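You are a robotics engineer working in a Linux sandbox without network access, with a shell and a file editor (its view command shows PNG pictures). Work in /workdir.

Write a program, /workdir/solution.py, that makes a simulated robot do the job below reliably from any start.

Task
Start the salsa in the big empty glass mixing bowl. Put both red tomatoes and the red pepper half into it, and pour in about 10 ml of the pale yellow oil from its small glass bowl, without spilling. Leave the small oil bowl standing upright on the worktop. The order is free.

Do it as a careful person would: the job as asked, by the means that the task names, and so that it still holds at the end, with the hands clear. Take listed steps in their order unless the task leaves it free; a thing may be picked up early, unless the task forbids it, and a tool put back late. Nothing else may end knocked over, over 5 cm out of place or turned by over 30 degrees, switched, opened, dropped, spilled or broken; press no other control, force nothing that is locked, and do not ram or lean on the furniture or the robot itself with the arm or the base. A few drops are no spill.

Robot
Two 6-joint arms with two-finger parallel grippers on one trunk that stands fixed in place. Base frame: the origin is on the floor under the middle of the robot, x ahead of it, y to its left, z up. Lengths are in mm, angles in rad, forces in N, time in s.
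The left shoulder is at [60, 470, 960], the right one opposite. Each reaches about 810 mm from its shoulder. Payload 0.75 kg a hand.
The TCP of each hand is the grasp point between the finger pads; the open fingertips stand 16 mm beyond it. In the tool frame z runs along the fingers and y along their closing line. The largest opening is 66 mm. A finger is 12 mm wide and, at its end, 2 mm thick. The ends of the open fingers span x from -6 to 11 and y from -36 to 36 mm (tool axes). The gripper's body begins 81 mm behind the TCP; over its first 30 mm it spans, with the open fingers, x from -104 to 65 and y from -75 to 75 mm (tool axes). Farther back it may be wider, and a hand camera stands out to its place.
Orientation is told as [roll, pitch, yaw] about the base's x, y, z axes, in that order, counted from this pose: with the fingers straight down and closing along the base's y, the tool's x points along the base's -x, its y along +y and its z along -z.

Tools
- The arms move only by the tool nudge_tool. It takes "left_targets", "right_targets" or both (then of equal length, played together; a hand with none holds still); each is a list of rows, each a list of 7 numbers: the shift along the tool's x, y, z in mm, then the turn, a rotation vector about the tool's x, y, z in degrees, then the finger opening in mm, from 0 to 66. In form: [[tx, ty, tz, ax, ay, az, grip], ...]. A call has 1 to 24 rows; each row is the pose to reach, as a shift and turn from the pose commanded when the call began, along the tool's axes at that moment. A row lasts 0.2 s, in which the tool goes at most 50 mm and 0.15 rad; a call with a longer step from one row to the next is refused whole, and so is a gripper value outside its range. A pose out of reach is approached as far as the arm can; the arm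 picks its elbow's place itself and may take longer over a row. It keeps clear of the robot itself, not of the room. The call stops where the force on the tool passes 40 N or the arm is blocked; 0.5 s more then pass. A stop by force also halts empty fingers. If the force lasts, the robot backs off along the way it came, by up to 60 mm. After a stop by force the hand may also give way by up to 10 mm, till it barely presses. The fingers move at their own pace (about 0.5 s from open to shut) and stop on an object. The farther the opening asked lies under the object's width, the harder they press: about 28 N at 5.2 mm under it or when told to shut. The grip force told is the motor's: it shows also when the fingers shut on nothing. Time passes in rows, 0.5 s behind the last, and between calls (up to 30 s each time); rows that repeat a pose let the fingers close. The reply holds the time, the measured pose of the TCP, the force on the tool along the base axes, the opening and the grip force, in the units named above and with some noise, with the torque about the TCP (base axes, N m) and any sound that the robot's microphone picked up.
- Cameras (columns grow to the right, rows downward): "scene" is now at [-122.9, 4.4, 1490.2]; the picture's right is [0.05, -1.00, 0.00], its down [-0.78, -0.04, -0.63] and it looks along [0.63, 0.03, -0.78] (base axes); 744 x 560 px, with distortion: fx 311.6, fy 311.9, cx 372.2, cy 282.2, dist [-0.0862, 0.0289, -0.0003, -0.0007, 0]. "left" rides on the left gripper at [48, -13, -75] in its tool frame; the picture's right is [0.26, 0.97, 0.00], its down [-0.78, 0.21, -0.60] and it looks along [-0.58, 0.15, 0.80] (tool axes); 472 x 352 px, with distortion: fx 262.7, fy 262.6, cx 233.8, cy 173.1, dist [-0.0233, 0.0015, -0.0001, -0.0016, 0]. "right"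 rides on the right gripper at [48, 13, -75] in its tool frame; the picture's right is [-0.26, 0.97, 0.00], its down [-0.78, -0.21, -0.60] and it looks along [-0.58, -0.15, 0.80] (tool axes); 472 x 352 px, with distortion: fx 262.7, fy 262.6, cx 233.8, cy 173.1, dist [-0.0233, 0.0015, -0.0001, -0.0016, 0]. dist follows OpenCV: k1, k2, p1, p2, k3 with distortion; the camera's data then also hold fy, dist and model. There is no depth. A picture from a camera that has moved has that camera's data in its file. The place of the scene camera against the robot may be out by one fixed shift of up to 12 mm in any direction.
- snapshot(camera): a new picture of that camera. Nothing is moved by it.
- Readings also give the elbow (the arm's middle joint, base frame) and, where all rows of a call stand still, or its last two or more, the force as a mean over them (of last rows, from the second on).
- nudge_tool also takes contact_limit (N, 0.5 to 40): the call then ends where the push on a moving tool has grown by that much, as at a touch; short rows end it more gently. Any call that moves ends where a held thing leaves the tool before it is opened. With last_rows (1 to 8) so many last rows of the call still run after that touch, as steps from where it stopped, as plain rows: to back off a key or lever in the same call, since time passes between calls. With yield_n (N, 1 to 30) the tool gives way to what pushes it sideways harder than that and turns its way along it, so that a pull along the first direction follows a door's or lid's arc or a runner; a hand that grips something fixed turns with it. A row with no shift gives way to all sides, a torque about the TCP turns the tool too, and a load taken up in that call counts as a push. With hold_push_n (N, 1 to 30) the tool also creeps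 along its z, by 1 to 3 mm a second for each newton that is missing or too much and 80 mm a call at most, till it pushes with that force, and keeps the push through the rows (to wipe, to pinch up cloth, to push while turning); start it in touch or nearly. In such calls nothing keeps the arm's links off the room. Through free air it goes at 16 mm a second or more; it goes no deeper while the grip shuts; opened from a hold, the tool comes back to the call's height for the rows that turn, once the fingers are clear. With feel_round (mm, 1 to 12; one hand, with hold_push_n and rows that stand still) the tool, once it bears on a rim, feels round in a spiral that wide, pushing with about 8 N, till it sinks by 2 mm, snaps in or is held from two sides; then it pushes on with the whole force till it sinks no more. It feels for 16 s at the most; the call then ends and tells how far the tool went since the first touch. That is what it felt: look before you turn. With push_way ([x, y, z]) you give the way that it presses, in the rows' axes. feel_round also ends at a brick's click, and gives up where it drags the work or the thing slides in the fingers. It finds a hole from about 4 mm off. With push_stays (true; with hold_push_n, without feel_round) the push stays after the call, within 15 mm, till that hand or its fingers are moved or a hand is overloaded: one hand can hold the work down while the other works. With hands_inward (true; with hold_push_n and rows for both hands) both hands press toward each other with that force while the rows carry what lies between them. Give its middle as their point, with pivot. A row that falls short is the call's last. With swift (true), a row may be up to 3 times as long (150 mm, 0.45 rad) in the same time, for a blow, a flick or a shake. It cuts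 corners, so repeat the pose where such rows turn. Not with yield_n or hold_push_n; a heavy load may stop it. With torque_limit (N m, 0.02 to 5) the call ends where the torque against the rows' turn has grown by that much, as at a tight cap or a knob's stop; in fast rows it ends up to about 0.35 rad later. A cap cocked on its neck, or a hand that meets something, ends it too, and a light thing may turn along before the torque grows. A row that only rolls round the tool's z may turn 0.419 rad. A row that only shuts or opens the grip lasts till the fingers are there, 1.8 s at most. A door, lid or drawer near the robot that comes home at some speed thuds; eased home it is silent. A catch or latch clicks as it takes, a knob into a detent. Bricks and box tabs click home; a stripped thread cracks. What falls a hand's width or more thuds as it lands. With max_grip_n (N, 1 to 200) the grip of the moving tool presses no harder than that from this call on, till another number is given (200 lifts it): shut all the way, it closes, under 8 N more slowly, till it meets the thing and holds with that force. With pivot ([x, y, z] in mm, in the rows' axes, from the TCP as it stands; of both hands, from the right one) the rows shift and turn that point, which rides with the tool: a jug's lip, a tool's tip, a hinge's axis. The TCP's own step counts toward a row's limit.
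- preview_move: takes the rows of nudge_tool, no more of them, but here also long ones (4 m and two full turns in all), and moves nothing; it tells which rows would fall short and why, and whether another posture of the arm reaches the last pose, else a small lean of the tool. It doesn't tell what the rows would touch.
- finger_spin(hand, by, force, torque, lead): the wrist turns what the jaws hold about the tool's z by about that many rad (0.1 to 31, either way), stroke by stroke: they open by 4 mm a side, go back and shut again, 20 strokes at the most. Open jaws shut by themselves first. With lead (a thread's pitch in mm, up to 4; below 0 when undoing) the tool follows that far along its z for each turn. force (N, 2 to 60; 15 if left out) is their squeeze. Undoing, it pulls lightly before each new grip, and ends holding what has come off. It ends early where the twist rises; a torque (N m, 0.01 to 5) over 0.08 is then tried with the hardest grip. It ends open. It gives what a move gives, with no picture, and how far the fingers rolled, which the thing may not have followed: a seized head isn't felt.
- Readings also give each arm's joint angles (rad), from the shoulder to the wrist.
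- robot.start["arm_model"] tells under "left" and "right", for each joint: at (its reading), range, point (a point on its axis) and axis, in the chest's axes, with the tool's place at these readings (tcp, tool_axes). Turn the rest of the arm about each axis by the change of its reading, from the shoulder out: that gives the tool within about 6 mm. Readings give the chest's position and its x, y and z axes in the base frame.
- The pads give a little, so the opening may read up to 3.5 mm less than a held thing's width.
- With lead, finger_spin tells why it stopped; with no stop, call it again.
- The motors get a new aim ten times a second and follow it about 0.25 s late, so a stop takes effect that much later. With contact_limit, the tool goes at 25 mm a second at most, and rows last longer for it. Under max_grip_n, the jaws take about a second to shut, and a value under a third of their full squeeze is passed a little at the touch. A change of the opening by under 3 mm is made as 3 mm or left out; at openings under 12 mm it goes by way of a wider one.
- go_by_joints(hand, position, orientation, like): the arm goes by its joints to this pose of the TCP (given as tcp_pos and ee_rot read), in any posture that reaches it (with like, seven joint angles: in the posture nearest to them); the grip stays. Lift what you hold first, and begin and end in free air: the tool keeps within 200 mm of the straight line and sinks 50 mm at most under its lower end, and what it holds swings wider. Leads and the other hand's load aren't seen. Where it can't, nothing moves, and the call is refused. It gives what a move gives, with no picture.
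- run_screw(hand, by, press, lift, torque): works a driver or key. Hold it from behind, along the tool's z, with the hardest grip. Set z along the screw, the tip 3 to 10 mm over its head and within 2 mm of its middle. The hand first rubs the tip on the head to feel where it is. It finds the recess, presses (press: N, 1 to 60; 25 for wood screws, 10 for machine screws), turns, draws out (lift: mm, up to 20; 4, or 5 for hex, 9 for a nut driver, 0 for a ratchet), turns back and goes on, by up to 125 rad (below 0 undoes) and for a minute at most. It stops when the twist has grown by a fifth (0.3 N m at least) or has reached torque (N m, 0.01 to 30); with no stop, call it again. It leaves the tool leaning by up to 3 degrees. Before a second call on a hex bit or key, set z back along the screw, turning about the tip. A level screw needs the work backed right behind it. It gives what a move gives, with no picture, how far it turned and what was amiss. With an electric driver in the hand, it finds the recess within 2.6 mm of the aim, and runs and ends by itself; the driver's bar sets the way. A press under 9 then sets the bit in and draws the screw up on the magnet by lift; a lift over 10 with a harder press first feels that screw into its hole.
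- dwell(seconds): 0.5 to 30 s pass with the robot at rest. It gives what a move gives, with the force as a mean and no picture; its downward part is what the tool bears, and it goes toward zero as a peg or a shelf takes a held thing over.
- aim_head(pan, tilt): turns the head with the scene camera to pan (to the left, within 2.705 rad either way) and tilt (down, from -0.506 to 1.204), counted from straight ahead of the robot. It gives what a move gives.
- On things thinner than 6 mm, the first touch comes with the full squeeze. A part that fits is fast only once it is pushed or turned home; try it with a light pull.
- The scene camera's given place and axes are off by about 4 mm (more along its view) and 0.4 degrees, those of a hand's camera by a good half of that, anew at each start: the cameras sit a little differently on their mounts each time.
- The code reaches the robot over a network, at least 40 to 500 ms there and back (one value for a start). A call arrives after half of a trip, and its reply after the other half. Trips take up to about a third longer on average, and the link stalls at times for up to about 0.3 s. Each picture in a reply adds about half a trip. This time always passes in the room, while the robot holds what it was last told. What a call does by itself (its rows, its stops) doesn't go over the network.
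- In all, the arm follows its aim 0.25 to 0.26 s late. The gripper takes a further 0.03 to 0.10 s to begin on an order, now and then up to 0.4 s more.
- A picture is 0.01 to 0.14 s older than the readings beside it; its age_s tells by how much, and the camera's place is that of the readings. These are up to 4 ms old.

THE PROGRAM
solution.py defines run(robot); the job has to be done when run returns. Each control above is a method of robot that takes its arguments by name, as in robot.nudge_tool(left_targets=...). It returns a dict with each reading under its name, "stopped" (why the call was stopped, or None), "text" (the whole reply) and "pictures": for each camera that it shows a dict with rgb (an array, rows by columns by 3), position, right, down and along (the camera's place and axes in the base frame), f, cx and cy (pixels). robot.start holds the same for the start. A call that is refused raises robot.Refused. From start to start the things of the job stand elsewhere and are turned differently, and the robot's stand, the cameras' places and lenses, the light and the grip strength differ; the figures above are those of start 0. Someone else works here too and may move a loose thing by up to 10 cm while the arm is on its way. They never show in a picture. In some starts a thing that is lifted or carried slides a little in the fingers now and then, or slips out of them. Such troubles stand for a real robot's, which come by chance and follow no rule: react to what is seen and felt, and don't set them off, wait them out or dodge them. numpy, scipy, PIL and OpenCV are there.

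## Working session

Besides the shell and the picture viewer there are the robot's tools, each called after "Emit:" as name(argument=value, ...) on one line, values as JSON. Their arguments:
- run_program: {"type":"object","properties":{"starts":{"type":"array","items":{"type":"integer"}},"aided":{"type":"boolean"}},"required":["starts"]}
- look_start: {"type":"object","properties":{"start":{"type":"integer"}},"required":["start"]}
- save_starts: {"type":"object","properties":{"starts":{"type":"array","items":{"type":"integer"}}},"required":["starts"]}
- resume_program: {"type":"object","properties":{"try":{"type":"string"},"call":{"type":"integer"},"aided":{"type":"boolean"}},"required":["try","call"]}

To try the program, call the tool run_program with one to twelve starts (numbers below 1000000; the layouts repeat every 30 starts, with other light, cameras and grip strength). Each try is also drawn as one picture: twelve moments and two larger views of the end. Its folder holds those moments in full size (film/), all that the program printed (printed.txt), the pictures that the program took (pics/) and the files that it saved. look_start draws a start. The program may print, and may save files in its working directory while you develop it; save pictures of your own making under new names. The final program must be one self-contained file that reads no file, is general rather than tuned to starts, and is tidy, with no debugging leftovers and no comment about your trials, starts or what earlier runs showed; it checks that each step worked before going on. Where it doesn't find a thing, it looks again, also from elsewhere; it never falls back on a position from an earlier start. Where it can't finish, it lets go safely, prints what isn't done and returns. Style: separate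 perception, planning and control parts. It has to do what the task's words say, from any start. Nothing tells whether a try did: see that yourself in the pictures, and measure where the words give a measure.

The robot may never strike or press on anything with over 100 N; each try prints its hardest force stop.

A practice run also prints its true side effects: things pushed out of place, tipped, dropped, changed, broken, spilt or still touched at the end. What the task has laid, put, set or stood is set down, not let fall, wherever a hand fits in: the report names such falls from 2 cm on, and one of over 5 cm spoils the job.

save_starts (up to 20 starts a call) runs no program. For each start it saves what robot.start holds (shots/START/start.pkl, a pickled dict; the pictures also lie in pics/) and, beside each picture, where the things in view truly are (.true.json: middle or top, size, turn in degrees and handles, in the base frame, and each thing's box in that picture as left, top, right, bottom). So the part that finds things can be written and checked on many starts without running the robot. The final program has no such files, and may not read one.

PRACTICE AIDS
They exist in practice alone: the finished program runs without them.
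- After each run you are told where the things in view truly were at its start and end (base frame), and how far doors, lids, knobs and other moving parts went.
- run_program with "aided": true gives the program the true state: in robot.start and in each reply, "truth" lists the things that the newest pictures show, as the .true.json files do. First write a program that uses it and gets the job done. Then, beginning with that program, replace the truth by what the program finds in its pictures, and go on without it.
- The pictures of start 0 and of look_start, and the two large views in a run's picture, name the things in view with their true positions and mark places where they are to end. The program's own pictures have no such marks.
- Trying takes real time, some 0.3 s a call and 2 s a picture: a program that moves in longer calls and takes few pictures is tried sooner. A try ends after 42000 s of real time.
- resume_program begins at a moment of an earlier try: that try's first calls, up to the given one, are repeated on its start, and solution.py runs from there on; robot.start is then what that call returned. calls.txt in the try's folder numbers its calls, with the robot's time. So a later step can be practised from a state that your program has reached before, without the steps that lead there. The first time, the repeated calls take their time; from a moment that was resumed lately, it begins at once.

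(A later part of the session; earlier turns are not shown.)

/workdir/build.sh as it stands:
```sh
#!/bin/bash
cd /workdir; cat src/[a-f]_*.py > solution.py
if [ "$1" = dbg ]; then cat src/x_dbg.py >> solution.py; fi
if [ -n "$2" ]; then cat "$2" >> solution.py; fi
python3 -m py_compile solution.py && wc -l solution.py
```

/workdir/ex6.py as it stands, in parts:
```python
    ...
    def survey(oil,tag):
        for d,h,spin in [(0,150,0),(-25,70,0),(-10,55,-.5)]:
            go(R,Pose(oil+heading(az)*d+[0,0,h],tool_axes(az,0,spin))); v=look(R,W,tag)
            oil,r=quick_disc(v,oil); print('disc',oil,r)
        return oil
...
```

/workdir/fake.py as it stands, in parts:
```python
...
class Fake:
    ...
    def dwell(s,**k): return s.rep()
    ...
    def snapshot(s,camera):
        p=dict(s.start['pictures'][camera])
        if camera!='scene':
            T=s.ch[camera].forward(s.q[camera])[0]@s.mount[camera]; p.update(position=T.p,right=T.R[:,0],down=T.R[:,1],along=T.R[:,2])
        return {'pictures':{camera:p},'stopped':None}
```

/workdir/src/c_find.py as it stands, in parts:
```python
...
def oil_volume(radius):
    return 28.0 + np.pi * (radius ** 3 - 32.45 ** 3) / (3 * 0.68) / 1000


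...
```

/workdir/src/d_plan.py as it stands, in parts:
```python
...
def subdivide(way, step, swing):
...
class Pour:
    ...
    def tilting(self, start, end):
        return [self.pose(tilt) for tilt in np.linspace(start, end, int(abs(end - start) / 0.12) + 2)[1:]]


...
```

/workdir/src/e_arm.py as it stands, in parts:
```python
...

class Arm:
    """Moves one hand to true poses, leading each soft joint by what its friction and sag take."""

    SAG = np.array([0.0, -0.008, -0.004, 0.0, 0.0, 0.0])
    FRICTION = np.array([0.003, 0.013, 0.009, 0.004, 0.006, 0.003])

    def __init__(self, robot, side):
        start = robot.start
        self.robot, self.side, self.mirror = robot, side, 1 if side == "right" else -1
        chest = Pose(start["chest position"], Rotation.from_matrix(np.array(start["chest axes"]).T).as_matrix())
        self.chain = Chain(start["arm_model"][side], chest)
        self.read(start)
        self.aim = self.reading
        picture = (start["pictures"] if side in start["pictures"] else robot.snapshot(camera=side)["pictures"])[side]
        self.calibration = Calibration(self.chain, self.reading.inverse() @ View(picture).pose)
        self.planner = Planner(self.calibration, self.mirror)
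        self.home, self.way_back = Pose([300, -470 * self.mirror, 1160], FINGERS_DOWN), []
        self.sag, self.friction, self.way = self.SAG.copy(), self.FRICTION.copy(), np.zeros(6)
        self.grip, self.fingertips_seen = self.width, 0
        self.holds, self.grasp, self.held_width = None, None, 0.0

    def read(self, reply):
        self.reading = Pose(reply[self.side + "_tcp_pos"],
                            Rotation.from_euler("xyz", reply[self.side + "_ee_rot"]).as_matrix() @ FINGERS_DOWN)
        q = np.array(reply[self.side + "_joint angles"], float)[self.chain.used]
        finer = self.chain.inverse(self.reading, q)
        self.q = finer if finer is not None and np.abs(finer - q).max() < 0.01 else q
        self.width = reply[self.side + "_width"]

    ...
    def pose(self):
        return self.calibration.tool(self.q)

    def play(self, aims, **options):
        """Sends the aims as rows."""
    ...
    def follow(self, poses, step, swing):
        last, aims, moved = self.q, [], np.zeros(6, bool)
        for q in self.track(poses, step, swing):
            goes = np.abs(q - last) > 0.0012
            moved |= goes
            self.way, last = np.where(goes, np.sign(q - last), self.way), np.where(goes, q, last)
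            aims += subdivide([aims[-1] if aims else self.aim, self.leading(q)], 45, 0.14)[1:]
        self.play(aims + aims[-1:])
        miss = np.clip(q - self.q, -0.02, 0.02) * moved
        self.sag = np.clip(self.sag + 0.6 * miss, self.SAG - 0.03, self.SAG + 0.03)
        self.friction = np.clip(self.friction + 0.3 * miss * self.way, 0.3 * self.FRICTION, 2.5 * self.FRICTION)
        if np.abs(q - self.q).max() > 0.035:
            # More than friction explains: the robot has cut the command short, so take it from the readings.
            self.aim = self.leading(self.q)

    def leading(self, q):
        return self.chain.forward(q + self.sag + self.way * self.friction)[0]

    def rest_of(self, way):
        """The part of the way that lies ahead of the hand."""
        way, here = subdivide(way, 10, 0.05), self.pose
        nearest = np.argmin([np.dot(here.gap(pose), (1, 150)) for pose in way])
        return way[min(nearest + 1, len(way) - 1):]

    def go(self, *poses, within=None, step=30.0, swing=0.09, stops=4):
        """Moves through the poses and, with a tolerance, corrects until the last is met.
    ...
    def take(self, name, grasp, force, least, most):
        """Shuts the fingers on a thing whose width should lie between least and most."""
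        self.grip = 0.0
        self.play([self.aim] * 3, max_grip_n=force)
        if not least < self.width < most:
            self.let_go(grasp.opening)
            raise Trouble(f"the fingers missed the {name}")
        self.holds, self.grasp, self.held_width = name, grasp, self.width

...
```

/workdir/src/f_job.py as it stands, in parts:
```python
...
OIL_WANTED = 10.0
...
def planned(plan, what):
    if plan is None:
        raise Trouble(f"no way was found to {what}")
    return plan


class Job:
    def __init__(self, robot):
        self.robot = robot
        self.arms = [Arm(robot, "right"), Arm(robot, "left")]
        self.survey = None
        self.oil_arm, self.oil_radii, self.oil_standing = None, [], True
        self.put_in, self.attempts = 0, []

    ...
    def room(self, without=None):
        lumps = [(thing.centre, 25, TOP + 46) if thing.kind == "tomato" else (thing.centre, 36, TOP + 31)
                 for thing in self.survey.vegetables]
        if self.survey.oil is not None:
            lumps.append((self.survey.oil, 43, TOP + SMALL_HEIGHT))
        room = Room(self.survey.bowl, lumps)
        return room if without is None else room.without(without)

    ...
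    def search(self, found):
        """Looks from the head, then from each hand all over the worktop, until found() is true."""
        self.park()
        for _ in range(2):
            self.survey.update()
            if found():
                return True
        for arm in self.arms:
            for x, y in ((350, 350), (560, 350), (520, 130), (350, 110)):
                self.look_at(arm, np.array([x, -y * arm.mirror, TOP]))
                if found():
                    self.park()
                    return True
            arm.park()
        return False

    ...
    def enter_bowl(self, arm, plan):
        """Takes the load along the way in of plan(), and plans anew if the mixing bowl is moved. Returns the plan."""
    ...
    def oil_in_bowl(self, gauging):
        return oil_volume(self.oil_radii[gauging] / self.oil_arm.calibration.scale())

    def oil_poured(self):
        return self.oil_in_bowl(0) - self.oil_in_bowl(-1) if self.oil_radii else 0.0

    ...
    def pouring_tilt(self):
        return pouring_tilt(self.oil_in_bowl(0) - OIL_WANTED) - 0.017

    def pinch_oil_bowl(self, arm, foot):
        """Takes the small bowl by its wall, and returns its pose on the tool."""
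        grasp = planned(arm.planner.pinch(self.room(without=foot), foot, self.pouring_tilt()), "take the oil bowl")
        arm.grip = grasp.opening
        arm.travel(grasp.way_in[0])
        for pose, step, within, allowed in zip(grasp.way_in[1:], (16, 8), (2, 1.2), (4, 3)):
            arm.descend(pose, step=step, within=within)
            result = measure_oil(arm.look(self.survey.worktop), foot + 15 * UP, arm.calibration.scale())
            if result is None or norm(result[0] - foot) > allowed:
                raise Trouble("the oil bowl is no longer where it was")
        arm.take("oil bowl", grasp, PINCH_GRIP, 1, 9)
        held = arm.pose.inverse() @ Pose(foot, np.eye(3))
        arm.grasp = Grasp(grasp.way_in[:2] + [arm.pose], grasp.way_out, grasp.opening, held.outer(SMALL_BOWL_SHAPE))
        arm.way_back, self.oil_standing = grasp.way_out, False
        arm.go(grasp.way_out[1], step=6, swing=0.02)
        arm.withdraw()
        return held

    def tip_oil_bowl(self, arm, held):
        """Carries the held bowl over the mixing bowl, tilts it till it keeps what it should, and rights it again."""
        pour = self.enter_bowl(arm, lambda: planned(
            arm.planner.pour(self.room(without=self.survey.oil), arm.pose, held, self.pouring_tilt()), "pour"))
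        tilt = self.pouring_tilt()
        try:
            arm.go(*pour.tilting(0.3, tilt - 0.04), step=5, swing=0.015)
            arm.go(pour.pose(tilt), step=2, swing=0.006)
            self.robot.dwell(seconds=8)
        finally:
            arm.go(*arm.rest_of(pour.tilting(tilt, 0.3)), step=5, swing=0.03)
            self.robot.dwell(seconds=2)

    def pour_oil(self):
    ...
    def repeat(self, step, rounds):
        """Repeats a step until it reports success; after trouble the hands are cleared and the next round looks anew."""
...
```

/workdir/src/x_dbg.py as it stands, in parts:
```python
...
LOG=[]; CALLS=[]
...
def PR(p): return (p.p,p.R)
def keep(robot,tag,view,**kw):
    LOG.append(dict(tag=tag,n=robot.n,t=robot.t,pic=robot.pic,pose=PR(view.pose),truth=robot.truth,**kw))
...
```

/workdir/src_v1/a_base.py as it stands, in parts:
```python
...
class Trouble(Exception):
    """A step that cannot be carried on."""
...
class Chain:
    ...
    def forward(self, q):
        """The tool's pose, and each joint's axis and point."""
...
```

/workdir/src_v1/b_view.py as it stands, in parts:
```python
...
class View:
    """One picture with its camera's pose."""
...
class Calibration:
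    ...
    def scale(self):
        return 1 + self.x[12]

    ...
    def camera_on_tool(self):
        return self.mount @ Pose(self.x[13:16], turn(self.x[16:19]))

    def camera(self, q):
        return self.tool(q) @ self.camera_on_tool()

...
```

```bash
cd /workdir; python3 - <<'EOF'
import re
p='src/e_arm.py'; s=open(p).read()
s=s.replace('''    FRICTION = np.array([0.003, 0.013, 0.009, 0.004, 0.006, 0.003])
''','''    FRICTION = np.array([0.003, 0.013, 0.009, 0.004, 0.006, 0.003])
    # A lead that is left standing lets the joints creep on. This one lets the hand settle and never rise.
    SETTLING = np.array([0.0, 0.013, 0.006, 0.0, 0.0, 0.0])
''')
s=s.replace('''        self.aim = self.reading
        picture''','''        self.aim = self.settled = self.reading
        picture''')
s=s.replace('''        self.play(aims + aims[-1:])
''','''        self.settled = self.chain.forward(q + self.sag + self.SETTLING)[0]
        self.play(aims + aims[-1:] + (self.way_to(self.settled, aims[-1]) if self.holds == "oil bowl" else []))
''')
s=s.replace('''            aims += subdivide([aims[-1] if aims else self.aim, self.leading(q)], 45, 0.14)[1:]
''','''            aims += rows_between(aims[-1] if aims else self.aim, self.leading(q))
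''')
s=s.replace('''(self.way_to(self.settled, aims[-1]) if self.holds == "oil bowl" else [])''','''(aims[-1:] + rows_between(aims[-1], self.settled) if self.holds == "oil bowl" else [])''')
s=s.replace('''            self.aim = self.leading(self.q)
''','''            self.aim = self.settled = self.leading(self.q)
''')
s=s.replace('''        self.play([self.aim] * 3, max_grip_n=force)
''','''        self.play(rows_between(self.aim, self.settled) + [self.settled] * 2, max_grip_n=force)
''')
s=s.replace('''class Arm:
''','''def rows_between(start, end):
    return subdivide([start, end], 45, 0.14)[1:]


class Arm:
''')
open(p,'w').write(s)

p='src/f_job.py'; s=open(p).read()
s=s.replace('''        self.oil_arm, self.oil_radii, self.oil_standing = None, [], True
''','''        self.oil_arm, self.oil_radii, self.close_radii, self.oil_standing = None, [], [], True
        self.tipped, self.extra_tilt = False, 0.0
''')
s=s.replace('''        return pouring_tilt(self.oil_in_bowl(0) - OIL_WANTED) - 0.017
''','''        radius = np.mean(self.oil_radii[:1] + self.close_radii[:2]) / self.oil_arm.calibration.scale()
        return pouring_tilt(oil_volume(radius) - OIL_WANTED) + self.extra_tilt
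''')
s=s.replace('''        self.tipped, self.extra_tilt = False, 0.0
''','''        self.tipped, self.extra_tilt = False, -0.017
''')
s=s.replace('''                raise Trouble("the oil bowl is no longer where it was")
        arm.take(''','''                raise Trouble("the oil bowl is no longer where it was")
            if len(self.oil_radii) == 1:
                self.close_radii.append(result[1])
        arm.take(''')
s=s.replace('''            arm.go(*pour.tilting(0.3, tilt - 0.04), step=5, swing=0.015)
            arm.go(pour.pose(tilt), step=2, swing=0.006)
            self.robot.dwell(seconds=8)
        finally:
            arm.go(*arm.rest_of(pour.tilting(tilt, 0.3)), step=5, swing=0.03)
            self.robot.dwell(seconds=2)
''','''            arm.go(*pour.tilting(0.3, tilt), step=5, swing=0.026)
            self.robot.dwell(seconds=5)
            self.tipped = True
        finally:
            arm.go(*arm.rest_of(pour.tilting(tilt, 0.3)), step=5, swing=0.03)
''')
s=s.replace('''            return True
        self.tip_oil_bowl(''','''            return True
        if self.tipped:
            self.tipped, self.extra_tilt = False, self.extra_tilt + 0.014 * min(OIL_WANTED - self.oil_poured(), 3)
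        self.tip_oil_bowl(''')
open(p,'w').write(s)
EOF
cat > ex9.py <<'EOF'

LIMIT=160
def peek(arm,tag):
    v=View(arm.robot.snapshot(camera=arm.side)['pictures'][arm.side]); v.pose=arm.calibration.camera(arm.q)
    keep(arm.robot,'peek '+tag,v,side=arm.side,tool=PR(arm.pose),q=arm.q,width=arm.width,x=arm.calibration.x.copy(),cam=PR(arm.calibration.camera_on_tool()))
    print('PEEK',tag,arm.width)
_take2=Arm.take
def take2(arm,*a):
    _take2(arm,*a); peek(arm,'taken')
Arm.take=take2
def tip_oil_bowl(self, arm, held):
    LOG.append(dict(tag='held',n=0,held=PR(held))); peek(arm,'lifted')
    pour = self.enter_bowl(arm, lambda: planned(
        arm.planner.pour(self.room(without=self.survey.oil), arm.pose, held, self.pouring_tilt()), "pour"))
    tilt = self.pouring_tilt(); LOG.append(dict(tag='pour',n=0,tilt=tilt,spout=PR(pour.spout),direction=pour.direction,lip=pour.lip)); peek(arm,'17')
    arm.go(*pour.tilting(0.3, tilt), step=5, swing=0.026)
    self.robot.dwell(seconds=4.5); peek(arm,'full'); self.tipped=True
    arm.go(*arm.rest_of(pour.tilting(tilt, 0.3)), step=5, swing=0.03); peek(arm,'back')
Job.tip_oil_bowl=tip_oil_bowl
def _run(robot):
    job=Job(robot); job.repeat(job.get_bearings,2)
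    job.repeat(job.pour_oil,4)
    print('POURED',job.oil_poured(),[round(job.oil_in_bowl(k),1) for k in range(len(job.oil_radii))])
EOF
./build.sh dbg ex9.py
```

```text
1628 solution.py
```

Emit:
run_program(starts=[0,22,37,41,46,49])

```text
start 0: the program ran to its end; ended at 99 s after 57 calls; force stops 0; side effects: none; picture: runs/047_start0/film.png
truly, at the start (base frame, mm): tomato middle [459.0, 216.0, 923.0]; glass mixing bowl middle [402.0, 9.0, 949.0], turned -164.0 degrees; tomato middle [545.0, 285.0, 921.0]; red pepper half middle [361.0, -213.0, 916.0], turned -127.0 degrees; oil bowl middle [492.0, -301.0, 919.0], turned -16.0 degrees; speckled worktop top [740.0, 0.0, 900.0], turned -90.0 degrees; teaspoon middle [460.0, 700.0, 907.0], turned -82.0 degrees; pastry brush middle [540.0, 720.0, 906.0], turned -75.0 degrees
truly, at the end (base frame, mm): tomato middle [459.0, 216.0, 923.0]; glass mixing bowl middle [402.0, 9.0, 949.0], turned -164.0 degrees; tomato middle [545.0, 285.0, 921.0]; red pepper half middle [361.0, -213.0, 916.0], turned -127.0 degrees; oil bowl middle [491.0, -305.0, 919.0], turned -19.0 degrees; speckled worktop top [740.0, 0.0, 900.0], turned -90.0 degrees; pepper bowl middle [687.0, -158.0, 937.0], turned -90.0 degrees; stock cube middle [679.0, -95.0, 923.0], turned -90.0 degrees; paprika bowl middle [746.0, -93.0, 937.0], turned -90.0 degrees; teaspoon middle [460.0, 700.0, 907.0], turned -82.0 degrees; chopping board middle [748.0, -50.0, 909.0], turned -78.0 degrees; salt bowl middle [827.0, -123.0, 937.0], turned -90.0 degrees; pastry brush middle [540.0, 720.0, 906.0], turned -75.0 degrees; yellow pepper half middle [757.0, -1.0, 933.0], turned -162.0 degrees; kitchen scale middle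 [540.0, -720.0, 909.0], turned -86.0 degrees; green pepper half middle [817.0, -45.0, 936.0], turned -148.0 degrees
truly, parts that move: kitchen scale tare button slides from 0 (shut) to 2 (open) mm: -0 at the start, -0 to -0 on the way, -0 at the end
calls 1 err [-1.6 -0.7 -2. ] [-0.2  0.5  0. ] w 2.2 F 10
[27 36s] go pinch_oil_bowl r [ 468. -264. 1056.] lean 0.30 sp 68 calls 1 err [-1.4  0.8 -1. ] [-0.   0.2 -0.1] w 2.2 F 18
PEEK lifted 2.2
   pouring_tilt 41.878845282075815
[30 44s] go enter_bowl r [ 335.   -1. 1056.] lean 0.30 sp 24 calls 2 err [-0.4  0.1 -0.7] [-0.5 -0.3 -0.4] w 2.2 F 31
[31] look r True upd [3.4 0.5 0.9] [-0.  -0.1 -0.1] scale 0.9979+-0.0034
   survey True bowl [402.  14.] oil [ 489. -299.] [('pep', 358, -208), ('tom', 464, 219), ('tom', 548, 284)]
[33 49s] go enter_bowl r [ 342.    8. 1058.] lean 0.33 sp 38 calls 1 err [-0.1  1.3 -1.7] [-0.3 -0.2 -0.1] w 2.2 F 10
   survey True bowl [400.  14.] oil [ 489. -299.] [('pep', 358, -208), ('tom', 464, 218), ('tom', 548, 284)]
   pouring_tilt 41.83491891360816
PEEK 17 2.2
[36 55s] go tip_oil_bowl r [ 348.   -1. 1078.] lean 0.64 sp 62 calls 1 err [ 1.9 -1.2  0.9] [ 0.  -0.1  0.1] w 2.2 F 9
PEEK full 2.2
[39 64s] go tip_oil_bowl r [ 342.    8. 1058.] lean 0.33 sp 40 calls 1 err [ 1.3 -0.8  1. ] [ 0.3 -0.4 -0. ] w 2.2 F 7
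PEEK back 2.2
[41 68s] go put_down r [ 339.    0. 1056.] lean 0.31 sp 25 calls 1 err [-0.3  1.4 -2.5] [-0.3  0.2  0. ] w 2.2 F 16
[43 76s] go put_down r [ 467. -266. 1056.] lean 0.30 sp 71 calls 2 err [-1.3 -0.1  2.4] [0.6 0.  0. ] w 2.2 F 6
[44] look r True upd [-0.4 -1.  -0.6] [0.1 0.1 0. ] scale 0.9976+-0.0032
[46 82s] go put_down r [ 467. -266.  950.] lean 0.30 sp 119 calls 2 err [-0.6 -0.2  0.9] [ 0.2 -0.1  0. ] w 2.2 F 12
[49 88s] go put_down r [ 467. -266.  938.] lean 0.30 sp 123 calls 3 err [-0.2  0.4  1.2] [-0.3 -0.1  0.3] w 2.2 F 9
[50] LETGO 2.2 -> 22.2
[51 93s] go put_down r [ 459. -255. 1037.] lean 0.30 sp 80 calls 1 err [-1.8  0.2  2.7] [0.3 0.  0.2] w 22.2 F 8
[52 96s] go look_at r [ 487. -306. 1039.] lean 0.15 sp 52 calls 1 err [ 1.3 -0.2 -2.9] [ 0.1  0.7 -0.1] w 65.8 F 14
[53] look r True upd [-0.4 -0.1  0.2] [0.  0.1 0. ] scale 0.9974+-0.0032
   survey True bowl [402.  12.] oil [ 488. -298.] [('pep', 359, -209), ('tom', 464, 219), ('tom', 548, 284)]
   measure_oil [ 488.99 -301.65] 18.32 ml share 0.91
[55 98s] go look_at r [ 487. -309. 1039.] lean 0.15 sp 53 calls 1 err [ 0.7 -1.2 -2.1] [-0.   0.6 -0.2] w 65.8 F 26
[56] look r True upd [-0.2 -0.2 -0.1] [0. 0. 0.] scale 0.9974+-0.0032
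   survey True bowl [402.  12.] oil [ 486. -300.] [('pep', 358, -209), ('tom', 464, 219), ('tom', 548, 284)]
   measure_oil [ 488.73 -301.83] 18.36 ml share 0.93
POURED 9.928192889498078 [np.float64(28.3), np.float64(18.3)]

start 22: the program ran to its end; ended at 102 s after 55 calls; force stops 0; side effects: something was spilt; picture: runs/047_start22/film.png
truly, at the start (base frame, mm): tomato middle [407.0, 131.0, 923.0]; glass mixing bowl middle [470.0, -126.0, 949.0], turned 168.0 degrees; tomato middle [527.0, 128.0, 921.0]; red pepper half middle [382.0, -322.0, 916.0], turned -29.0 degrees; oil bowl middle [559.0, -322.0, 919.0], turned 122.0 degrees; speckled worktop top [790.0, -150.0, 900.0], turned -90.0 degrees; teaspoon middle [510.0, 550.0, 907.0], turned -82.0 degrees; pastry brush middle [590.0, 570.0, 906.0], turned -75.0 degrees
truly, at the end (base frame, mm): tomato middle [407.0, 131.0, 923.0]; glass mixing bowl middle [470.0, -126.0, 949.0], turned 168.0 degrees; tomato middle [527.0, 128.0, 921.0]; red pepper half middle [382.0, -322.0, 916.0], turned -29.0 degrees; oil bowl middle [561.0, -321.0, 919.0], turned 124.0 degrees; speckled worktop top [790.0, -150.0, 900.0], turned -90.0 degrees; pepper bowl middle [737.0, -308.0, 937.0], turned -90.0 degrees; stock cube middle [729.0, -245.0, 923.0], turned -90.0 degrees; paprika bowl middle [796.0, -243.0, 937.0], turned -90.0 degrees; chopping board middle [798.0, -200.0, 909.0], turned -78.0 degrees; teaspoon middle [510.0, 550.0, 907.0], turned -82.0 degrees; yellow pepper half middle [807.0, -151.0, 933.0], turned -162.0 degrees; spring onion middle [797.0, -120.0, 922.0], turned -152.0 degrees; salt bowl middle [877.0, -273.0, 937.0], turned -90.0 degrees; spring onion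 middle [785.0, -106.0, 922.0], turned -159.0 degrees; spring onion middle [781.0, -83.0, 923.0], turned -162.0 degrees
1.9 -2.  -7.7] [-0.2  0.9  0. ] w 3.5 F 10
[22 34s] go pinch_oil_bowl r [ 515. -312. 1056.] lean 0.30 sp 93 calls 1 err [-0.3 -0.7  0.9] [ 0.  -0.2  0.1] w 3.5 F 8
PEEK lifted 3.5
   pouring_tilt 43.043342321270764
[24 40s] go enter_bowl r [ 416.  -85. 1056.] lean 0.30 sp 24 calls 1 err [-0.4  1.1  2.4] [-0.4 -0.5  0. ] w 3.5 F 9
[25] look r True upd [-1.6 -2.5 -0.3] [ 0.1  0.3 -0.2] scale 0.9968+-0.0027
   survey True bowl [ 460. -128.] oil [ 553. -325.] [('pep', 376, -321), ('tom', 398, 125), ('tom', 515, 121)]
[31 51s] go enter_bowl r [ 428.  -71. 1058.] lean 0.34 sp 48 calls 5 err [-1.5 -1.   2.3] [ 0.  -0.  -0.1] w 3.5 F 20
   survey True bowl [ 460. -128.] oil [ 553. -325.] [('pep', 376, -322), ('tom', 398, 126), ('tom', 515, 122)]
   pouring_tilt 42.66452416497624
PEEK 17 3.5
[34 56s] go tip_oil_bowl r [ 426.  -82. 1079.] lean 0.68 sp 113 calls 1 err [-0.6 -0.8  2.2] [ 0.2 -0.1 -0.1] w 3.5 F 6
PEEK full 3.5
[37 66s] go tip_oil_bowl r [ 428.  -71. 1058.] lean 0.34 sp 46 calls 1 err [ 1.4 -0.1  0.6] [ 0.1  0.  -0.4] w 3.5 F 10
PEEK back 3.5
[39 70s] go put_down r [ 413.  -87. 1058.] lean 0.30 sp 21 calls 1 err [-0.7  1.2 -0. ] [-0.2  0.1 -0.1] w 3.2 F 12
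[40 75s] go put_down r [ 515. -312. 1056.] lean 0.30 sp 90 calls 1 err [-0.7  0.2 -3.8] [0.3 0.3 0.2] w 3.2 F 10
[41] look r True upd [ 1.   1.5 -0.2] [ 0.  -0.  -0.1] scale 0.9963+-0.0026
[46 85s] go put_down r [ 515. -312.  950.] lean 0.30 sp 136 calls 5 err [1.5 0.1 1.1] [ 0.2 -0.1  0.1] w 3.2 F 3
[47 88s] go put_down r [ 515. -312.  938.] lean 0.30 sp 141 calls 1 err [0.2 0.4 0.6] [0.  0.1 0.2] w 3.2 F 4
[48] LETGO 3.2 -> 22.4
[49 92s] go put_down r [ 502. -309. 1037.] lean 0.30 sp 108 calls 1 err [-2.  -1.6  1.6] [-0.  -0.1 -0.4] w 22.4 F 9
[50 97s] go look_at r [ 542. -332. 1038.] lean 0.15 sp 49 calls 1 err [0.5 1.5 0.1] [ 0.3 -0.1 -0.1] w 65.9 F 23
[51] look r True upd [ 0.1  0.6 -0.7] [-0.1 -0.1  0. ] scale 0.9965+-0.0026
   survey True bowl [ 458. -128.] oil [ 552. -322.] [('pep', 376, -321), ('tom', 398, 125), ('tom', 515, 121)]
   measure_oil [ 554.73 -324.24] 15.85 ml share 0.95
[53 101s] go look_at r [ 544. -347. 1039.] lean 0.30 sp 64 calls 1 err [ 0.6 -0.6 -3.8] [-0.2  0.3 -0.3] w 65.9 F 24
[54] look r True upd [-0.5  0.4 -0.4] [-0.  0.  0.] scale 0.9966+-0.0026
   survey True bowl [ 458. -128.] oil [ 554. -322.] [('pep', 376, -321), ('tom', 399, 126), ('tom', 515, 121)]
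   measure_oil [ 555.07 -324.11] 15.71 ml share 0.95
POURED 11.187335452955184 [np.float64(27.0), np.float64(15.8)]

start 37: the program ran to its end; ended at 109 s after 63 calls; force stops 0; side effects: none; picture: runs/047_start37/film.png
truly, at the start (base frame, mm): tomato middle [452.0, 299.0, 923.0]; glass mixing bowl middle [392.0, 88.0, 949.0], turned -84.0 degrees; tomato middle [522.0, 306.0, 921.0]; red pepper half middle [426.0, -119.0, 916.0], turned 173.0 degrees; oil bowl middle [377.0, -296.0, 919.0], turned 84.0 degrees; speckled worktop top [690.0, 0.0, 900.0], turned -90.0 degrees; kitchen scale middle [490.0, -720.0, 909.0], turned -86.0 degrees; kitchen scale tare button middle [408.0, -781.0, 919.0], slid to -0.0 (shut 0.0, open 2.0)
truly, at the end (base frame, mm): tomato middle [452.0, 299.0, 923.0]; glass mixing bowl middle [392.0, 88.0, 949.0], turned -84.0 degrees; tomato middle [522.0, 306.0, 921.0]; red pepper half middle [426.0, -119.0, 916.0], turned 173.0 degrees; oil bowl middle [378.0, -298.0, 919.0], turned 79.0 degrees; speckled worktop top [690.0, 0.0, 900.0], turned -90.0 degrees; pepper bowl middle [637.0, -158.0, 937.0], turned -90.0 degrees; stock cube middle [629.0, -94.0, 923.0], turned -90.0 degrees; teaspoon middle [410.0, 700.0, 907.0], turned -82.0 degrees; paprika bowl middle [696.0, -93.0, 937.0], turned -90.0 degrees; pastry brush middle [490.0, 720.0, 906.0], turned -75.0 degrees; chopping board middle [698.0, -50.0, 909.0], turned -78.0 degrees; salt bowl middle [777.0, -123.0, 937.0], turned -90.0 degrees; yellow pepper half middle [707.0, -1.0, 933.0], turned -162.0 degrees; spring onion middle [697.0, 30.0, 922.0], turned -152.0 degrees; spring onion middle [685.0, 44.0, 922.0], turned -159.0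 degrees
truly, parts that move: kitchen scale tare button slides from 0 (shut) to 2 (open) mm: -0 at the start, -0 to -0 on the way, -0 at the end
 -1.7] [-0.4  0.3  0.3] w 3.2 F 4
[30 40s] go pinch_oil_bowl r [ 359. -267. 1056.] lean 0.30 sp 145 calls 1 err [-0.4  0.5 -0. ] [-0.1  0.2 -0. ] w 3.2 F 3
PEEK lifted 3.2
   pouring_tilt 41.57446089059593
[33 50s] go enter_bowl r [ 307.   31. 1056.] lean 0.30 sp 25 calls 2 err [ 1.8  0.9 -8.1] [-0.9 -0.1  0.1] w 2.7 F 15
[34] look r True upd [-0.8  1.1  0. ] [-0.1 -0.1  0.1] scale 0.9998+-0.0033
   survey True bowl [396.  84.] oil [ 384. -299.] [('pep', 431, -124), ('tom', 528, 302), ('tom', 462, 297)]
[40 62s] go enter_bowl r [ 318.   52. 1055.] lean 0.43 sp 26 calls 5 err [-0.2 -0.5  1.7] [ 0.2 -0.  -0.1] w 2.7 F 14
   survey True bowl [396.  84.] oil [ 384. -299.] [('pep', 431, -124), ('tom', 527, 302), ('tom', 462, 297)]
   pouring_tilt 41.52382471868522
PEEK 17 2.7
[43 67s] go tip_oil_bowl r [ 324.   46. 1069.] lean 0.77 sp 51 calls 1 err [-1.6  0.8  2.3] [ 0.2 -0.1 -0.1] w 2.7 F 10
PEEK full 2.7
[46 76s] go tip_oil_bowl r [ 318.   52. 1055.] lean 0.43 sp 25 calls 1 err [ 1.  -1.5  4.3] [ 0.3  0.1 -0.2] w 2.7 F 3
PEEK back 2.7
[48 80s] go put_down r [ 308.   33. 1048.] lean 0.29 sp 24 calls 1 err [-1.5  0.7 -1.4] [-0.2  0.3  0. ] w 2.7 F 16
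[50 90s] go put_down r [ 359. -267. 1056.] lean 0.30 sp 147 calls 2 err [-2.4  0.6  3.8] [ 0.9 -0.5  0.2] w 2.7 F 5
[51] look r True upd [-0.3  1.   0.2] [-0.1 -0.   0. ] scale 0.9993+-0.0030
[53 96s] go put_down r [ 359. -267.  950.] lean 0.30 sp 204 calls 2 err [-0.   0.4  0.2] [ 0.1 -0.1 -0.1] w 2.7 F 3
[55 100s] go put_down r [ 359. -267.  938.] lean 0.30 sp 209 calls 2 err [ 0.2 -0.4  0.8] [ 0.1 -0.1  0. ] w 2.7 F 4
[56] LETGO 2.7 -> 21.8
[57 104s] go put_down r [ 350. -258. 1037.] lean 0.30 sp 159 calls 1 err [-2.8  0.8 -3.3] [-0.1  0.5  0.2] w 21.8 F 9
[58 106s] go look_at r [ 402. -286. 1034.] lean 0.30 sp 85 calls 1 err [-0.5  0.8  0.9] [ 0.3 -0.2  0.4] w 66.0 F 20
[59] look r True upd [-0.2  0.4 -0.2] [-0.1 -0.   0. ] scale 0.9990+-0.0030
   survey True bowl [396.  86.] oil [ 382. -300.] [('pep', 430, -123), ('tom', 528, 302), ('tom', 461, 297)]
   measure_oil [ 384.92 -300.34] 19.28 ml share 0.89
[61 109s] go look_at r [ 403. -288. 1034.] lean 0.30 sp 83 calls 1 err [ 0.4  0.3 -0.1] [-0.   0.4  0. ] w 66.0 F 22
[62] look r True upd [-0.3  0.  -0.3] [-0. -0.  0.] scale 0.9990+-0.0029
   survey True bowl [396.  86.] oil [ 382. -300.] [('pep', 431, -124), ('tom', 528, 302), ('tom', 461, 296)]
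   measure_oil [ 384.79 -300.3 ] 19.37 ml share 0.85
POURED 9.456309274125207 [np.float64(28.8), np.float64(19.3)]

start 41: the program ran to its end; ended at 89 s after 48 calls; force stops 0; side effects: something was spilt; picture: runs/047_start41/film.png
truly, at the start (base frame, mm): tomato middle [427.0, 276.0, 923.0]; glass mixing bowl middle [370.0, -8.0, 949.0], turned -69.0 degrees; tomato middle [458.0, 185.0, 921.0]; red pepper half middle [311.0, -309.0, 916.0], turned -66.0 degrees; oil bowl middle [469.0, -217.0, 919.0], turned -158.0 degrees; speckled worktop top [690.0, 0.0, 900.0], turned -90.0 degrees; teaspoon middle [410.0, 700.0, 907.0], turned -82.0 degrees; pastry brush middle [490.0, 720.0, 906.0], turned -75.0 degrees; kitchen scale middle [490.0, -720.0, 909.0], turned -86.0 degrees; kitchen scale tare button middle [408.0, -781.0, 919.0], slid to -0.0 (shut 0.0, open 2.0)
truly, at the end (base frame, mm): tomato middle [427.0, 276.0, 923.0]; glass mixing bowl middle [370.0, -8.0, 949.0], turned -69.0 degrees; tomato middle [458.0, 185.0, 921.0]; red pepper half middle [311.0, -309.0, 916.0], turned -66.0 degrees; oil bowl middle [469.0, -217.0, 919.0], turned -158.0 degrees; speckled worktop top [690.0, 0.0, 900.0], turned -90.0 degrees; pepper bowl middle [637.0, -158.0, 937.0], turned -90.0 degrees; stock cube middle [629.0, -94.0, 923.0], turned -90.0 degrees; paprika bowl middle [696.0, -93.0, 937.0], turned -90.0 degrees; chopping board middle [698.0, -50.0, 909.0], turned -78.0 degrees; teaspoon middle [410.0, 700.0, 907.0], turned -82.0 degrees; salt bowl middle [777.0, -123.0, 937.0], turned -90.0 degrees; yellow pepper half middle [707.0, -1.0, 933.0], turned -162.0 degrees; spring onion middle [697.0, 30.0, 922.0],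 turned -152.0 degrees; spring onion middle [685.0, 44.0, 922.0], turned -159.0 degrees; spring onion middle [681.0, 67.0, 923.0], turned -162.0 degrees
truly, parts that move: kitchen scale tare button slides from 0 (shut) to 2 (open) mm: -0 at the start, -0 to -0 on the way, -0 at the end
8 calls 1 err [-1.8 -1.2 -4.7] [-0.4  0.7  0.1] w 3.1 F 9
[21 31s] go pinch_oil_bowl r [ 442. -195. 1056.] lean 0.30 sp 78 calls 1 err [-1.7  0.5  0. ] [-0.1  0.2  0.2] w 3.1 F 14
PEEK lifted 3.1
   pouring_tilt 42.18754625654555
[23 36s] go enter_bowl r [ 307.    3. 1057.] lean 0.30 sp 25 calls 1 err [ 1.   0.2 -4.1] [-0.4 -0.  -0.2] w 3.1 F 4
[24] look r True upd [ 0.6 -0.4 -0.1] [-0.  -0.  -0.1] scale 0.9902+-0.0032
   survey True bowl [376. -10.] oil [ 476. -216.] [('pep', 320, -305), ('tom', 433, 270), ('tom', 459, 180)]
[27 43s] go enter_bowl r [ 316.   20. 1059.] lean 0.33 sp 39 calls 2 err [-0.  -0.5 -1. ] [-0.2  0.2  0. ] w 3.1 F 8
   survey True bowl [376. -10.] oil [ 476. -216.] [('pep', 320, -305), ('tom', 433, 270), ('tom', 463, 180)]
   pouring_tilt 41.89842004462577
PEEK 17 3.1
[30 50s] go tip_oil_bowl r [ 321.   10. 1079.] lean 0.66 sp 84 calls 1 err [ 0.5 -0.6  3.3] [ 0.4 -0.4 -0.3] w 3.1 F 9
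PEEK full 3.1
[33 60s] go tip_oil_bowl r [ 316.   20. 1059.] lean 0.33 sp 39 calls 1 err [ 0.1 -1.3  0.2] [-0.2  0.1  0. ] w 3.1 F 5
PEEK back 3.1
[35 63s] go put_down r [ 309.    2. 1052.] lean 0.30 sp 25 calls 1 err [-0.2  1.  -3.4] [-0.3  0.2  0.2] w 3.1 F 1
[36 68s] go put_down r [ 440. -195. 1057.] lean 0.30 sp 77 calls 1 err [0.1 0.6 4.3] [ 0.6 -0.6  0. ] w 3.1 F 7
[37] look r True upd [-0.2  0.5 -0.6] [ 0.1 -0.  -0.1] scale 0.9897+-0.0031
[39 74s] go put_down r [ 440. -195.  951.] lean 0.30 sp 127 calls 2 err [-0.2 -0.8 -0.5] [0.1 0.2 0. ] w 3.1 F 2
[40 77s] go put_down r [ 440. -195.  939.] lean 0.30 sp 131 calls 1 err [ 0.8 -0.6 -0.1] [-0.3 -0.3  0. ] w 3.1 F 5
[41] LETGO 3.1 -> 22.2
[42 82s] go put_down r [ 429. -189. 1037.] lean 0.30 sp 89 calls 1 err [-0.5  1.7  2.5] [0.4 0.1 0.4] w 22.2 F 8
[43 86s] go look_at r [ 468. -224. 1038.] lean 0.15 sp 58 calls 1 err [0.6 0.2 1.5] [-0.1 -0.3  0. ] w 65.9 F 17
[44] look r True upd [-0.3  0.3  0.2] [0. 0. 0.] scale 0.9897+-0.0031
   survey True bowl [374. -10.] oil [ 474. -214.] [('pep', 320, -305), ('tom', 433, 270), ('tom', 463, 180)]
   measure_oil [ 475.66 -216.79] 17.59 ml share 0.94
[46 88s] go look_at r [ 468. -224. 1038.] lean 0.15 sp 59 calls 1 err [ 0.5  0.2 -1.8] [ 0.1  0.2 -0.1] w 65.9 F 18
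[47] look r True upd [ 0.2 -0.6  0.3] [-0.  -0.  -0.1] scale 0.9897+-0.0031
   survey True bowl [374. -10.] oil [ 474. -214.] [('pep', 319, -305), ('tom', 433, 270), ('tom', 463, 180)]
   measure_oil [ 475.7  -216.75] 17.46 ml share 1.00
POURED 10.598636645230748 [np.float64(28.1), np.float64(17.5)]

start 46: the program ran to its end; ended at 182 s after 93 calls; force stops 0; side effects: spilled 4 ml or g; something was spilt; picture: runs/047_start46/film.png
truly, at the start (base frame, mm): tomato middle [507.0, 205.0, 923.0]; glass mixing bowl middle [435.0, -115.0, 949.0], turned 10.0 degrees; tomato middle [474.0, 48.0, 921.0]; red pepper half middle [506.0, -295.0, 916.0], turned -148.0 degrees; oil bowl middle [447.0, -420.0, 919.0], turned 20.0 degrees; speckled worktop top [740.0, -100.0, 900.0], turned -90.0 degrees; teaspoon middle [460.0, 600.0, 907.0], turned -82.0 degrees; pastry brush middle [540.0, 620.0, 906.0], turned -75.0 degrees
truly, at the end (base frame, mm): tomato middle [507.0, 205.0, 923.0]; glass mixing bowl middle [435.0, -115.0, 949.0], turned 10.0 degrees; tomato middle [474.0, 48.0, 921.0]; red pepper half middle [506.0, -295.0, 916.0], turned -148.0 degrees; oil bowl middle [449.0, -421.0, 919.0], turned 18.0 degrees; speckled worktop top [740.0, -100.0, 900.0], turned -90.0 degrees; pepper bowl middle [687.0, -258.0, 937.0], turned -90.0 degrees; teaspoon middle [460.0, 600.0, 907.0], turned -82.0 degrees; stock cube middle [679.0, -194.0, 923.0], turned -90.0 degrees; paprika bowl middle [746.0, -193.0, 937.0], turned -90.0 degrees; pastry brush middle [540.0, 620.0, 906.0], turned -75.0 degrees; chopping board middle [748.0, -150.0, 909.0], turned -78.0 degrees; salt bowl middle [827.0, -223.0, 937.0], turned -90.0 degrees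; kitchen scale middle [540.0, -820.0, 909.0], turned -86.0 degrees; yellow pepper half middle [757.0, -101.0, 933.0], turned -162.0 degrees
0.2] w 3.1 F 6
[64 118s] go pinch_oil_bowl r [ 426. -384. 1056.] lean 0.30 sp 120 calls 1 err [-0.6  0.3  0.8] [ 0.3 -0.2  0.2] w 3.1 F 2
PEEK lifted 3.1
   pouring_tilt 41.46559898642349
[67 125s] go enter_bowl r [ 374.  -79. 1055.] lean 0.30 sp 24 calls 2 err [-0.8  0.   1.1] [-0.6 -0.4 -0.1] w 3.1 F 8
[68] look r True upd [1.2 0.6 0.1] [-0.1 -0.1 -0. ] scale 0.9929+-0.0023
   survey True bowl [ 422. -116.] oil [ 439. -422.] [('tom', 463, 44), ('tom', 493, 200), ('pep', 493, -295)]
[71 133s] go enter_bowl r [ 387.  -61. 1057.] lean 0.34 sp 49 calls 2 err [ 0.2 -0.5  0.8] [ 0.2 -0.1 -0.1] w 3.1 F 8
   survey True bowl [ 422. -116.] oil [ 439. -422.] [('tom', 463, 44), ('tom', 494, 201), ('pep', 493, -295)]
   pouring_tilt 41.49409087912133
PEEK 17 3.1
[74 140s] go tip_oil_bowl r [ 386.  -73. 1079.] lean 0.69 sp 115 calls 1 err [ 0.2 -0.7 -1.4] [ 0.   0.1 -0. ] w 3.1 F 10
PEEK full 3.1
[77 150s] go tip_oil_bowl r [ 387.  -61. 1057.] lean 0.34 sp 49 calls 1 err [-0.5 -1.4  1.8] [ 0.1 -0.2 -0.1] w 3.1 F 21
PEEK back 3.1
[79 154s] go put_down r [ 374.  -78. 1056.] lean 0.31 sp 23 calls 1 err [0.  1.  0.9] [ 0.3 -0.1  0. ] w 3.1 F 22
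[81 161s] go put_down r [ 426. -384. 1055.] lean 0.30 sp 119 calls 2 err [ 1.2 -0.1  1.5] [ 0.7 -0.   0.1] w 3.1 F 5
[82] look r True upd [ 0.2 -0.   0.2] [ 0.  -0.1  0.1] scale 0.9931+-0.0023
[83 165s] go put_down r [ 426. -384.  949.] lean 0.30 sp 174 calls 1 err [0.5 0.9 1.5] [ 0.1 -0.1 -0. ] w 3.1 F 4
[85 170s] go put_down r [ 426. -384.  937.] lean 0.30 sp 180 calls 2 err [ 0.   1.2 -0.1] [ 0.  -0.1  0.4] w 3.1 F 5
[86] LETGO 3.1 -> 22.1
[87 175s] go put_down r [ 421. -372. 1037.] lean 0.30 sp 131 calls 1 err [-1.  -1.6  1.9] [-0.   0.   0.1] w 22.1 F 8
[88 177s] go look_at r [ 459. -420. 1038.] lean 0.30 sp 54 calls 1 err [ 1.3 -2.  -2.4] [-0.   0.3 -0.6] w 65.5 F 22
[89] look r True upd [-0.   0.5  0.1] [ 0.  -0.   0.1] scale 0.9928+-0.0022
   survey True bowl [ 422. -116.] oil [ 436. -420.] [('tom', 463, 44), ('tom', 493, 200), ('pep', 493, -295)]
   measure_oil [ 438.85 -421.89] 15.43 ml share 0.88
[91 181s] go look_at r [ 459. -413. 1034.] lean 0.30 sp 55 calls 1 err [-0.4 -0.2 -1. ] [0.1 0.3 0.1] w 65.5 F 15
[92] look r True upd [0.4 0.4 0.6] [-0.1  0.1  0. ] scale 0.9930+-0.0022
   survey True bowl [ 422. -116.] oil [ 436. -420.] [('tom', 463, 44), ('tom', 493, 200), ('pep', 493, -294)]
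   measure_oil [ 438.76 -421.8 ] 15.43 ml share 0.82
POURED 13.282039378645733 [np.float64(28.7), np.float64(21.4), np.float64(15.4)]

start 49: the program ran to its end; ended at 101 s after 53 calls; force stops 0; side effects: something was spilt; picture: runs/047_start49/film.png
truly, at the start (base frame, mm): tomato middle [487.0, 254.0, 923.0]; glass mixing bowl middle [453.0, 12.0, 949.0], turned 170.0 degrees; tomato middle [548.0, 184.0, 921.0]; red pepper half middle [465.0, -177.0, 916.0], turned 10.0 degrees; oil bowl middle [500.0, -317.0, 919.0], turned 148.0 degrees; speckled worktop top [740.0, 0.0, 900.0], turned -90.0 degrees; teaspoon middle [460.0, 700.0, 907.0], turned -82.0 degrees; pastry brush middle [540.0, 720.0, 906.0], turned -75.0 degrees; kitchen scale tare button middle [458.0, -781.0, 919.0], slid to -0.0 (shut 0.0, open 2.0); kitchen scale middle [540.0, -720.0, 909.0], turned -86.0 degrees
truly, at the end (base frame, mm): tomato middle [487.0, 254.0, 923.0]; glass mixing bowl middle [453.0, 12.0, 949.0], turned 170.0 degrees; tomato middle [548.0, 184.0, 921.0]; red pepper half middle [465.0, -177.0, 916.0], turned 10.0 degrees; oil bowl middle [500.0, -319.0, 919.0], turned 145.0 degrees; speckled worktop top [740.0, 0.0, 900.0], turned -90.0 degrees; pepper bowl middle [687.0, -158.0, 937.0], turned -90.0 degrees; stock cube middle [679.0, -94.0, 923.0], turned -90.0 degrees; paprika bowl middle [746.0, -93.0, 937.0], turned -90.0 degrees; teaspoon middle [460.0, 700.0, 907.0], turned -82.0 degrees; chopping board middle [748.0, -50.0, 909.0], turned -78.0 degrees; salt bowl middle [827.0, -123.0, 937.0], turned -90.0 degrees; kitchen scale middle [540.0, -720.0, 909.0], turned -86.0 degrees; pastry brush middle [540.0, 720.0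, 906.0], turned -75.0 degrees; yellow pepper half middle [757.0, -1.0, 933.0], turned -162.0 degrees; green pepper half middle [817.0, -45.0, 936.0], turned -148.0 degrees
truly, parts that move: kitchen scale tare button slides from 0 (shut) to 2 (open) mm: -0 at the start, -0 to -0 on the way, -0 at the end
rr [-1.4 -0.5 -4.8] [-0.4  0.6 -0.1] w 3.4 F 10
[25 36s] go pinch_oil_bowl r [ 478. -276. 1056.] lean 0.30 sp 67 calls 1 err [-1.7  1.2 -0.6] [0.1 0.3 0.1] w 3.4 F 2
PEEK lifted 3.4
   pouring_tilt 41.95712933697213
[28 45s] go enter_bowl r [ 353.   -8. 1055.] lean 0.30 sp 24 calls 2 err [ 1.2  1.5 -3.8] [-0.5 -0.2  0.1] w 3.4 F 16
[29] look r True upd [ 1.  -0.6  0.8] [ 0.1 -0.  -0.2] scale 1.0034+-0.0032
   survey True bowl [448.  20.] oil [ 498. -311.] [('pep', 460, -166), ('tom', 489, 262), ('tom', 549, 190)]
[32 52s] go enter_bowl r [ 366.   11. 1058.] lean 0.34 sp 27 calls 2 err [-0.3  0.4 -2.4] [-0.4 -0.  -0. ] w 3.4 F 1
   survey True bowl [448.  20.] oil [ 498. -311.] [('pep', 460, -166), ('tom', 488, 262), ('tom', 550, 190)]
   pouring_tilt 42.16246887367322
PEEK 17 3.4
[35 59s] go tip_oil_bowl r [ 372.    2. 1078.] lean 0.66 sp 55 calls 1 err [ 1.7 -1.5  1.7] [ 0.3 -0.4 -0.5] w 3.4 F 14
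PEEK full 3.4
[38 69s] go tip_oil_bowl r [ 366.   11. 1058.] lean 0.34 sp 27 calls 1 err [-0.5 -1.5  2. ] [-0.3 -0.2  0.2] w 3.4 F 2
PEEK back 3.4
[40 73s] go put_down r [ 355.   -8. 1053.] lean 0.30 sp 26 calls 1 err [-0.1  0.2  0.2] [ 0.2  0.  -0.1] w 3.4 F 12
[42 82s] go put_down r [ 477. -277. 1055.] lean 0.30 sp 68 calls 2 err [-0.6  0.6  1.7] [ 0.6 -0.2 -0.1] w 3.4 F 9
[43] look r True upd [-0.9 -0.9 -0.5] [-0.  -0.   0.1] scale 1.0035+-0.0030
[44 86s] go put_down r [ 477. -277.  949.] lean 0.30 sp 115 calls 1 err [ 1.2 -0.2  1.4] [ 0.1 -0.2 -0.2] w 3.4 F 5
[45 89s] go put_down r [ 477. -277.  937.] lean 0.30 sp 121 calls 1 err [-0.1 -0.3  0.3] [-0.  -0.1 -0.1] w 3.4 F 11
[46] LETGO 3.4 -> 22.4
[47 94s] go put_down r [ 470. -266. 1037.] lean 0.30 sp 78 calls 1 err [-1.9  0.7  2.4] [0.6 0.2 0.5] w 22.4 F 10
[48 96s] go look_at r [ 498. -317. 1037.] lean 0.15 sp 51 calls 1 err [ 0.4 -0.7 -0.5] [ 0.  -0.1  0.1] w 66.1 F 20
[49] look r True upd [-0.3 -0.1  0.1] [-0.   0.1  0. ] scale 1.0037+-0.0030
   survey True bowl [452.  20.] oil [ 494. -310.] [('pep', 461, -166), ('tom', 489, 262), ('tom', 549, 190)]
   measure_oil [ 498.07 -312.53] 16.40 ml share 1.00
[51 99s] go look_at r [ 498. -319. 1037.] lean 0.15 sp 50 calls 1 err [0.7 0.6 2.3] [ 0.1 -0.2 -0.1] w 66.1 F 15
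[52] look r True upd [-0.2  0.1  0.4] [0.  0.1 0. ] scale 1.0037+-0.0030
   survey True bowl [452.  20.] oil [ 492. -310.] [('pep', 461, -166), ('tom', 488, 262), ('tom', 550, 190)]
   measure_oil [ 498.01 -312.64] 16.22 ml share 0.99
POURED 11.988758500483254 [np.float64(28.3), np.float64(16.3)]
```

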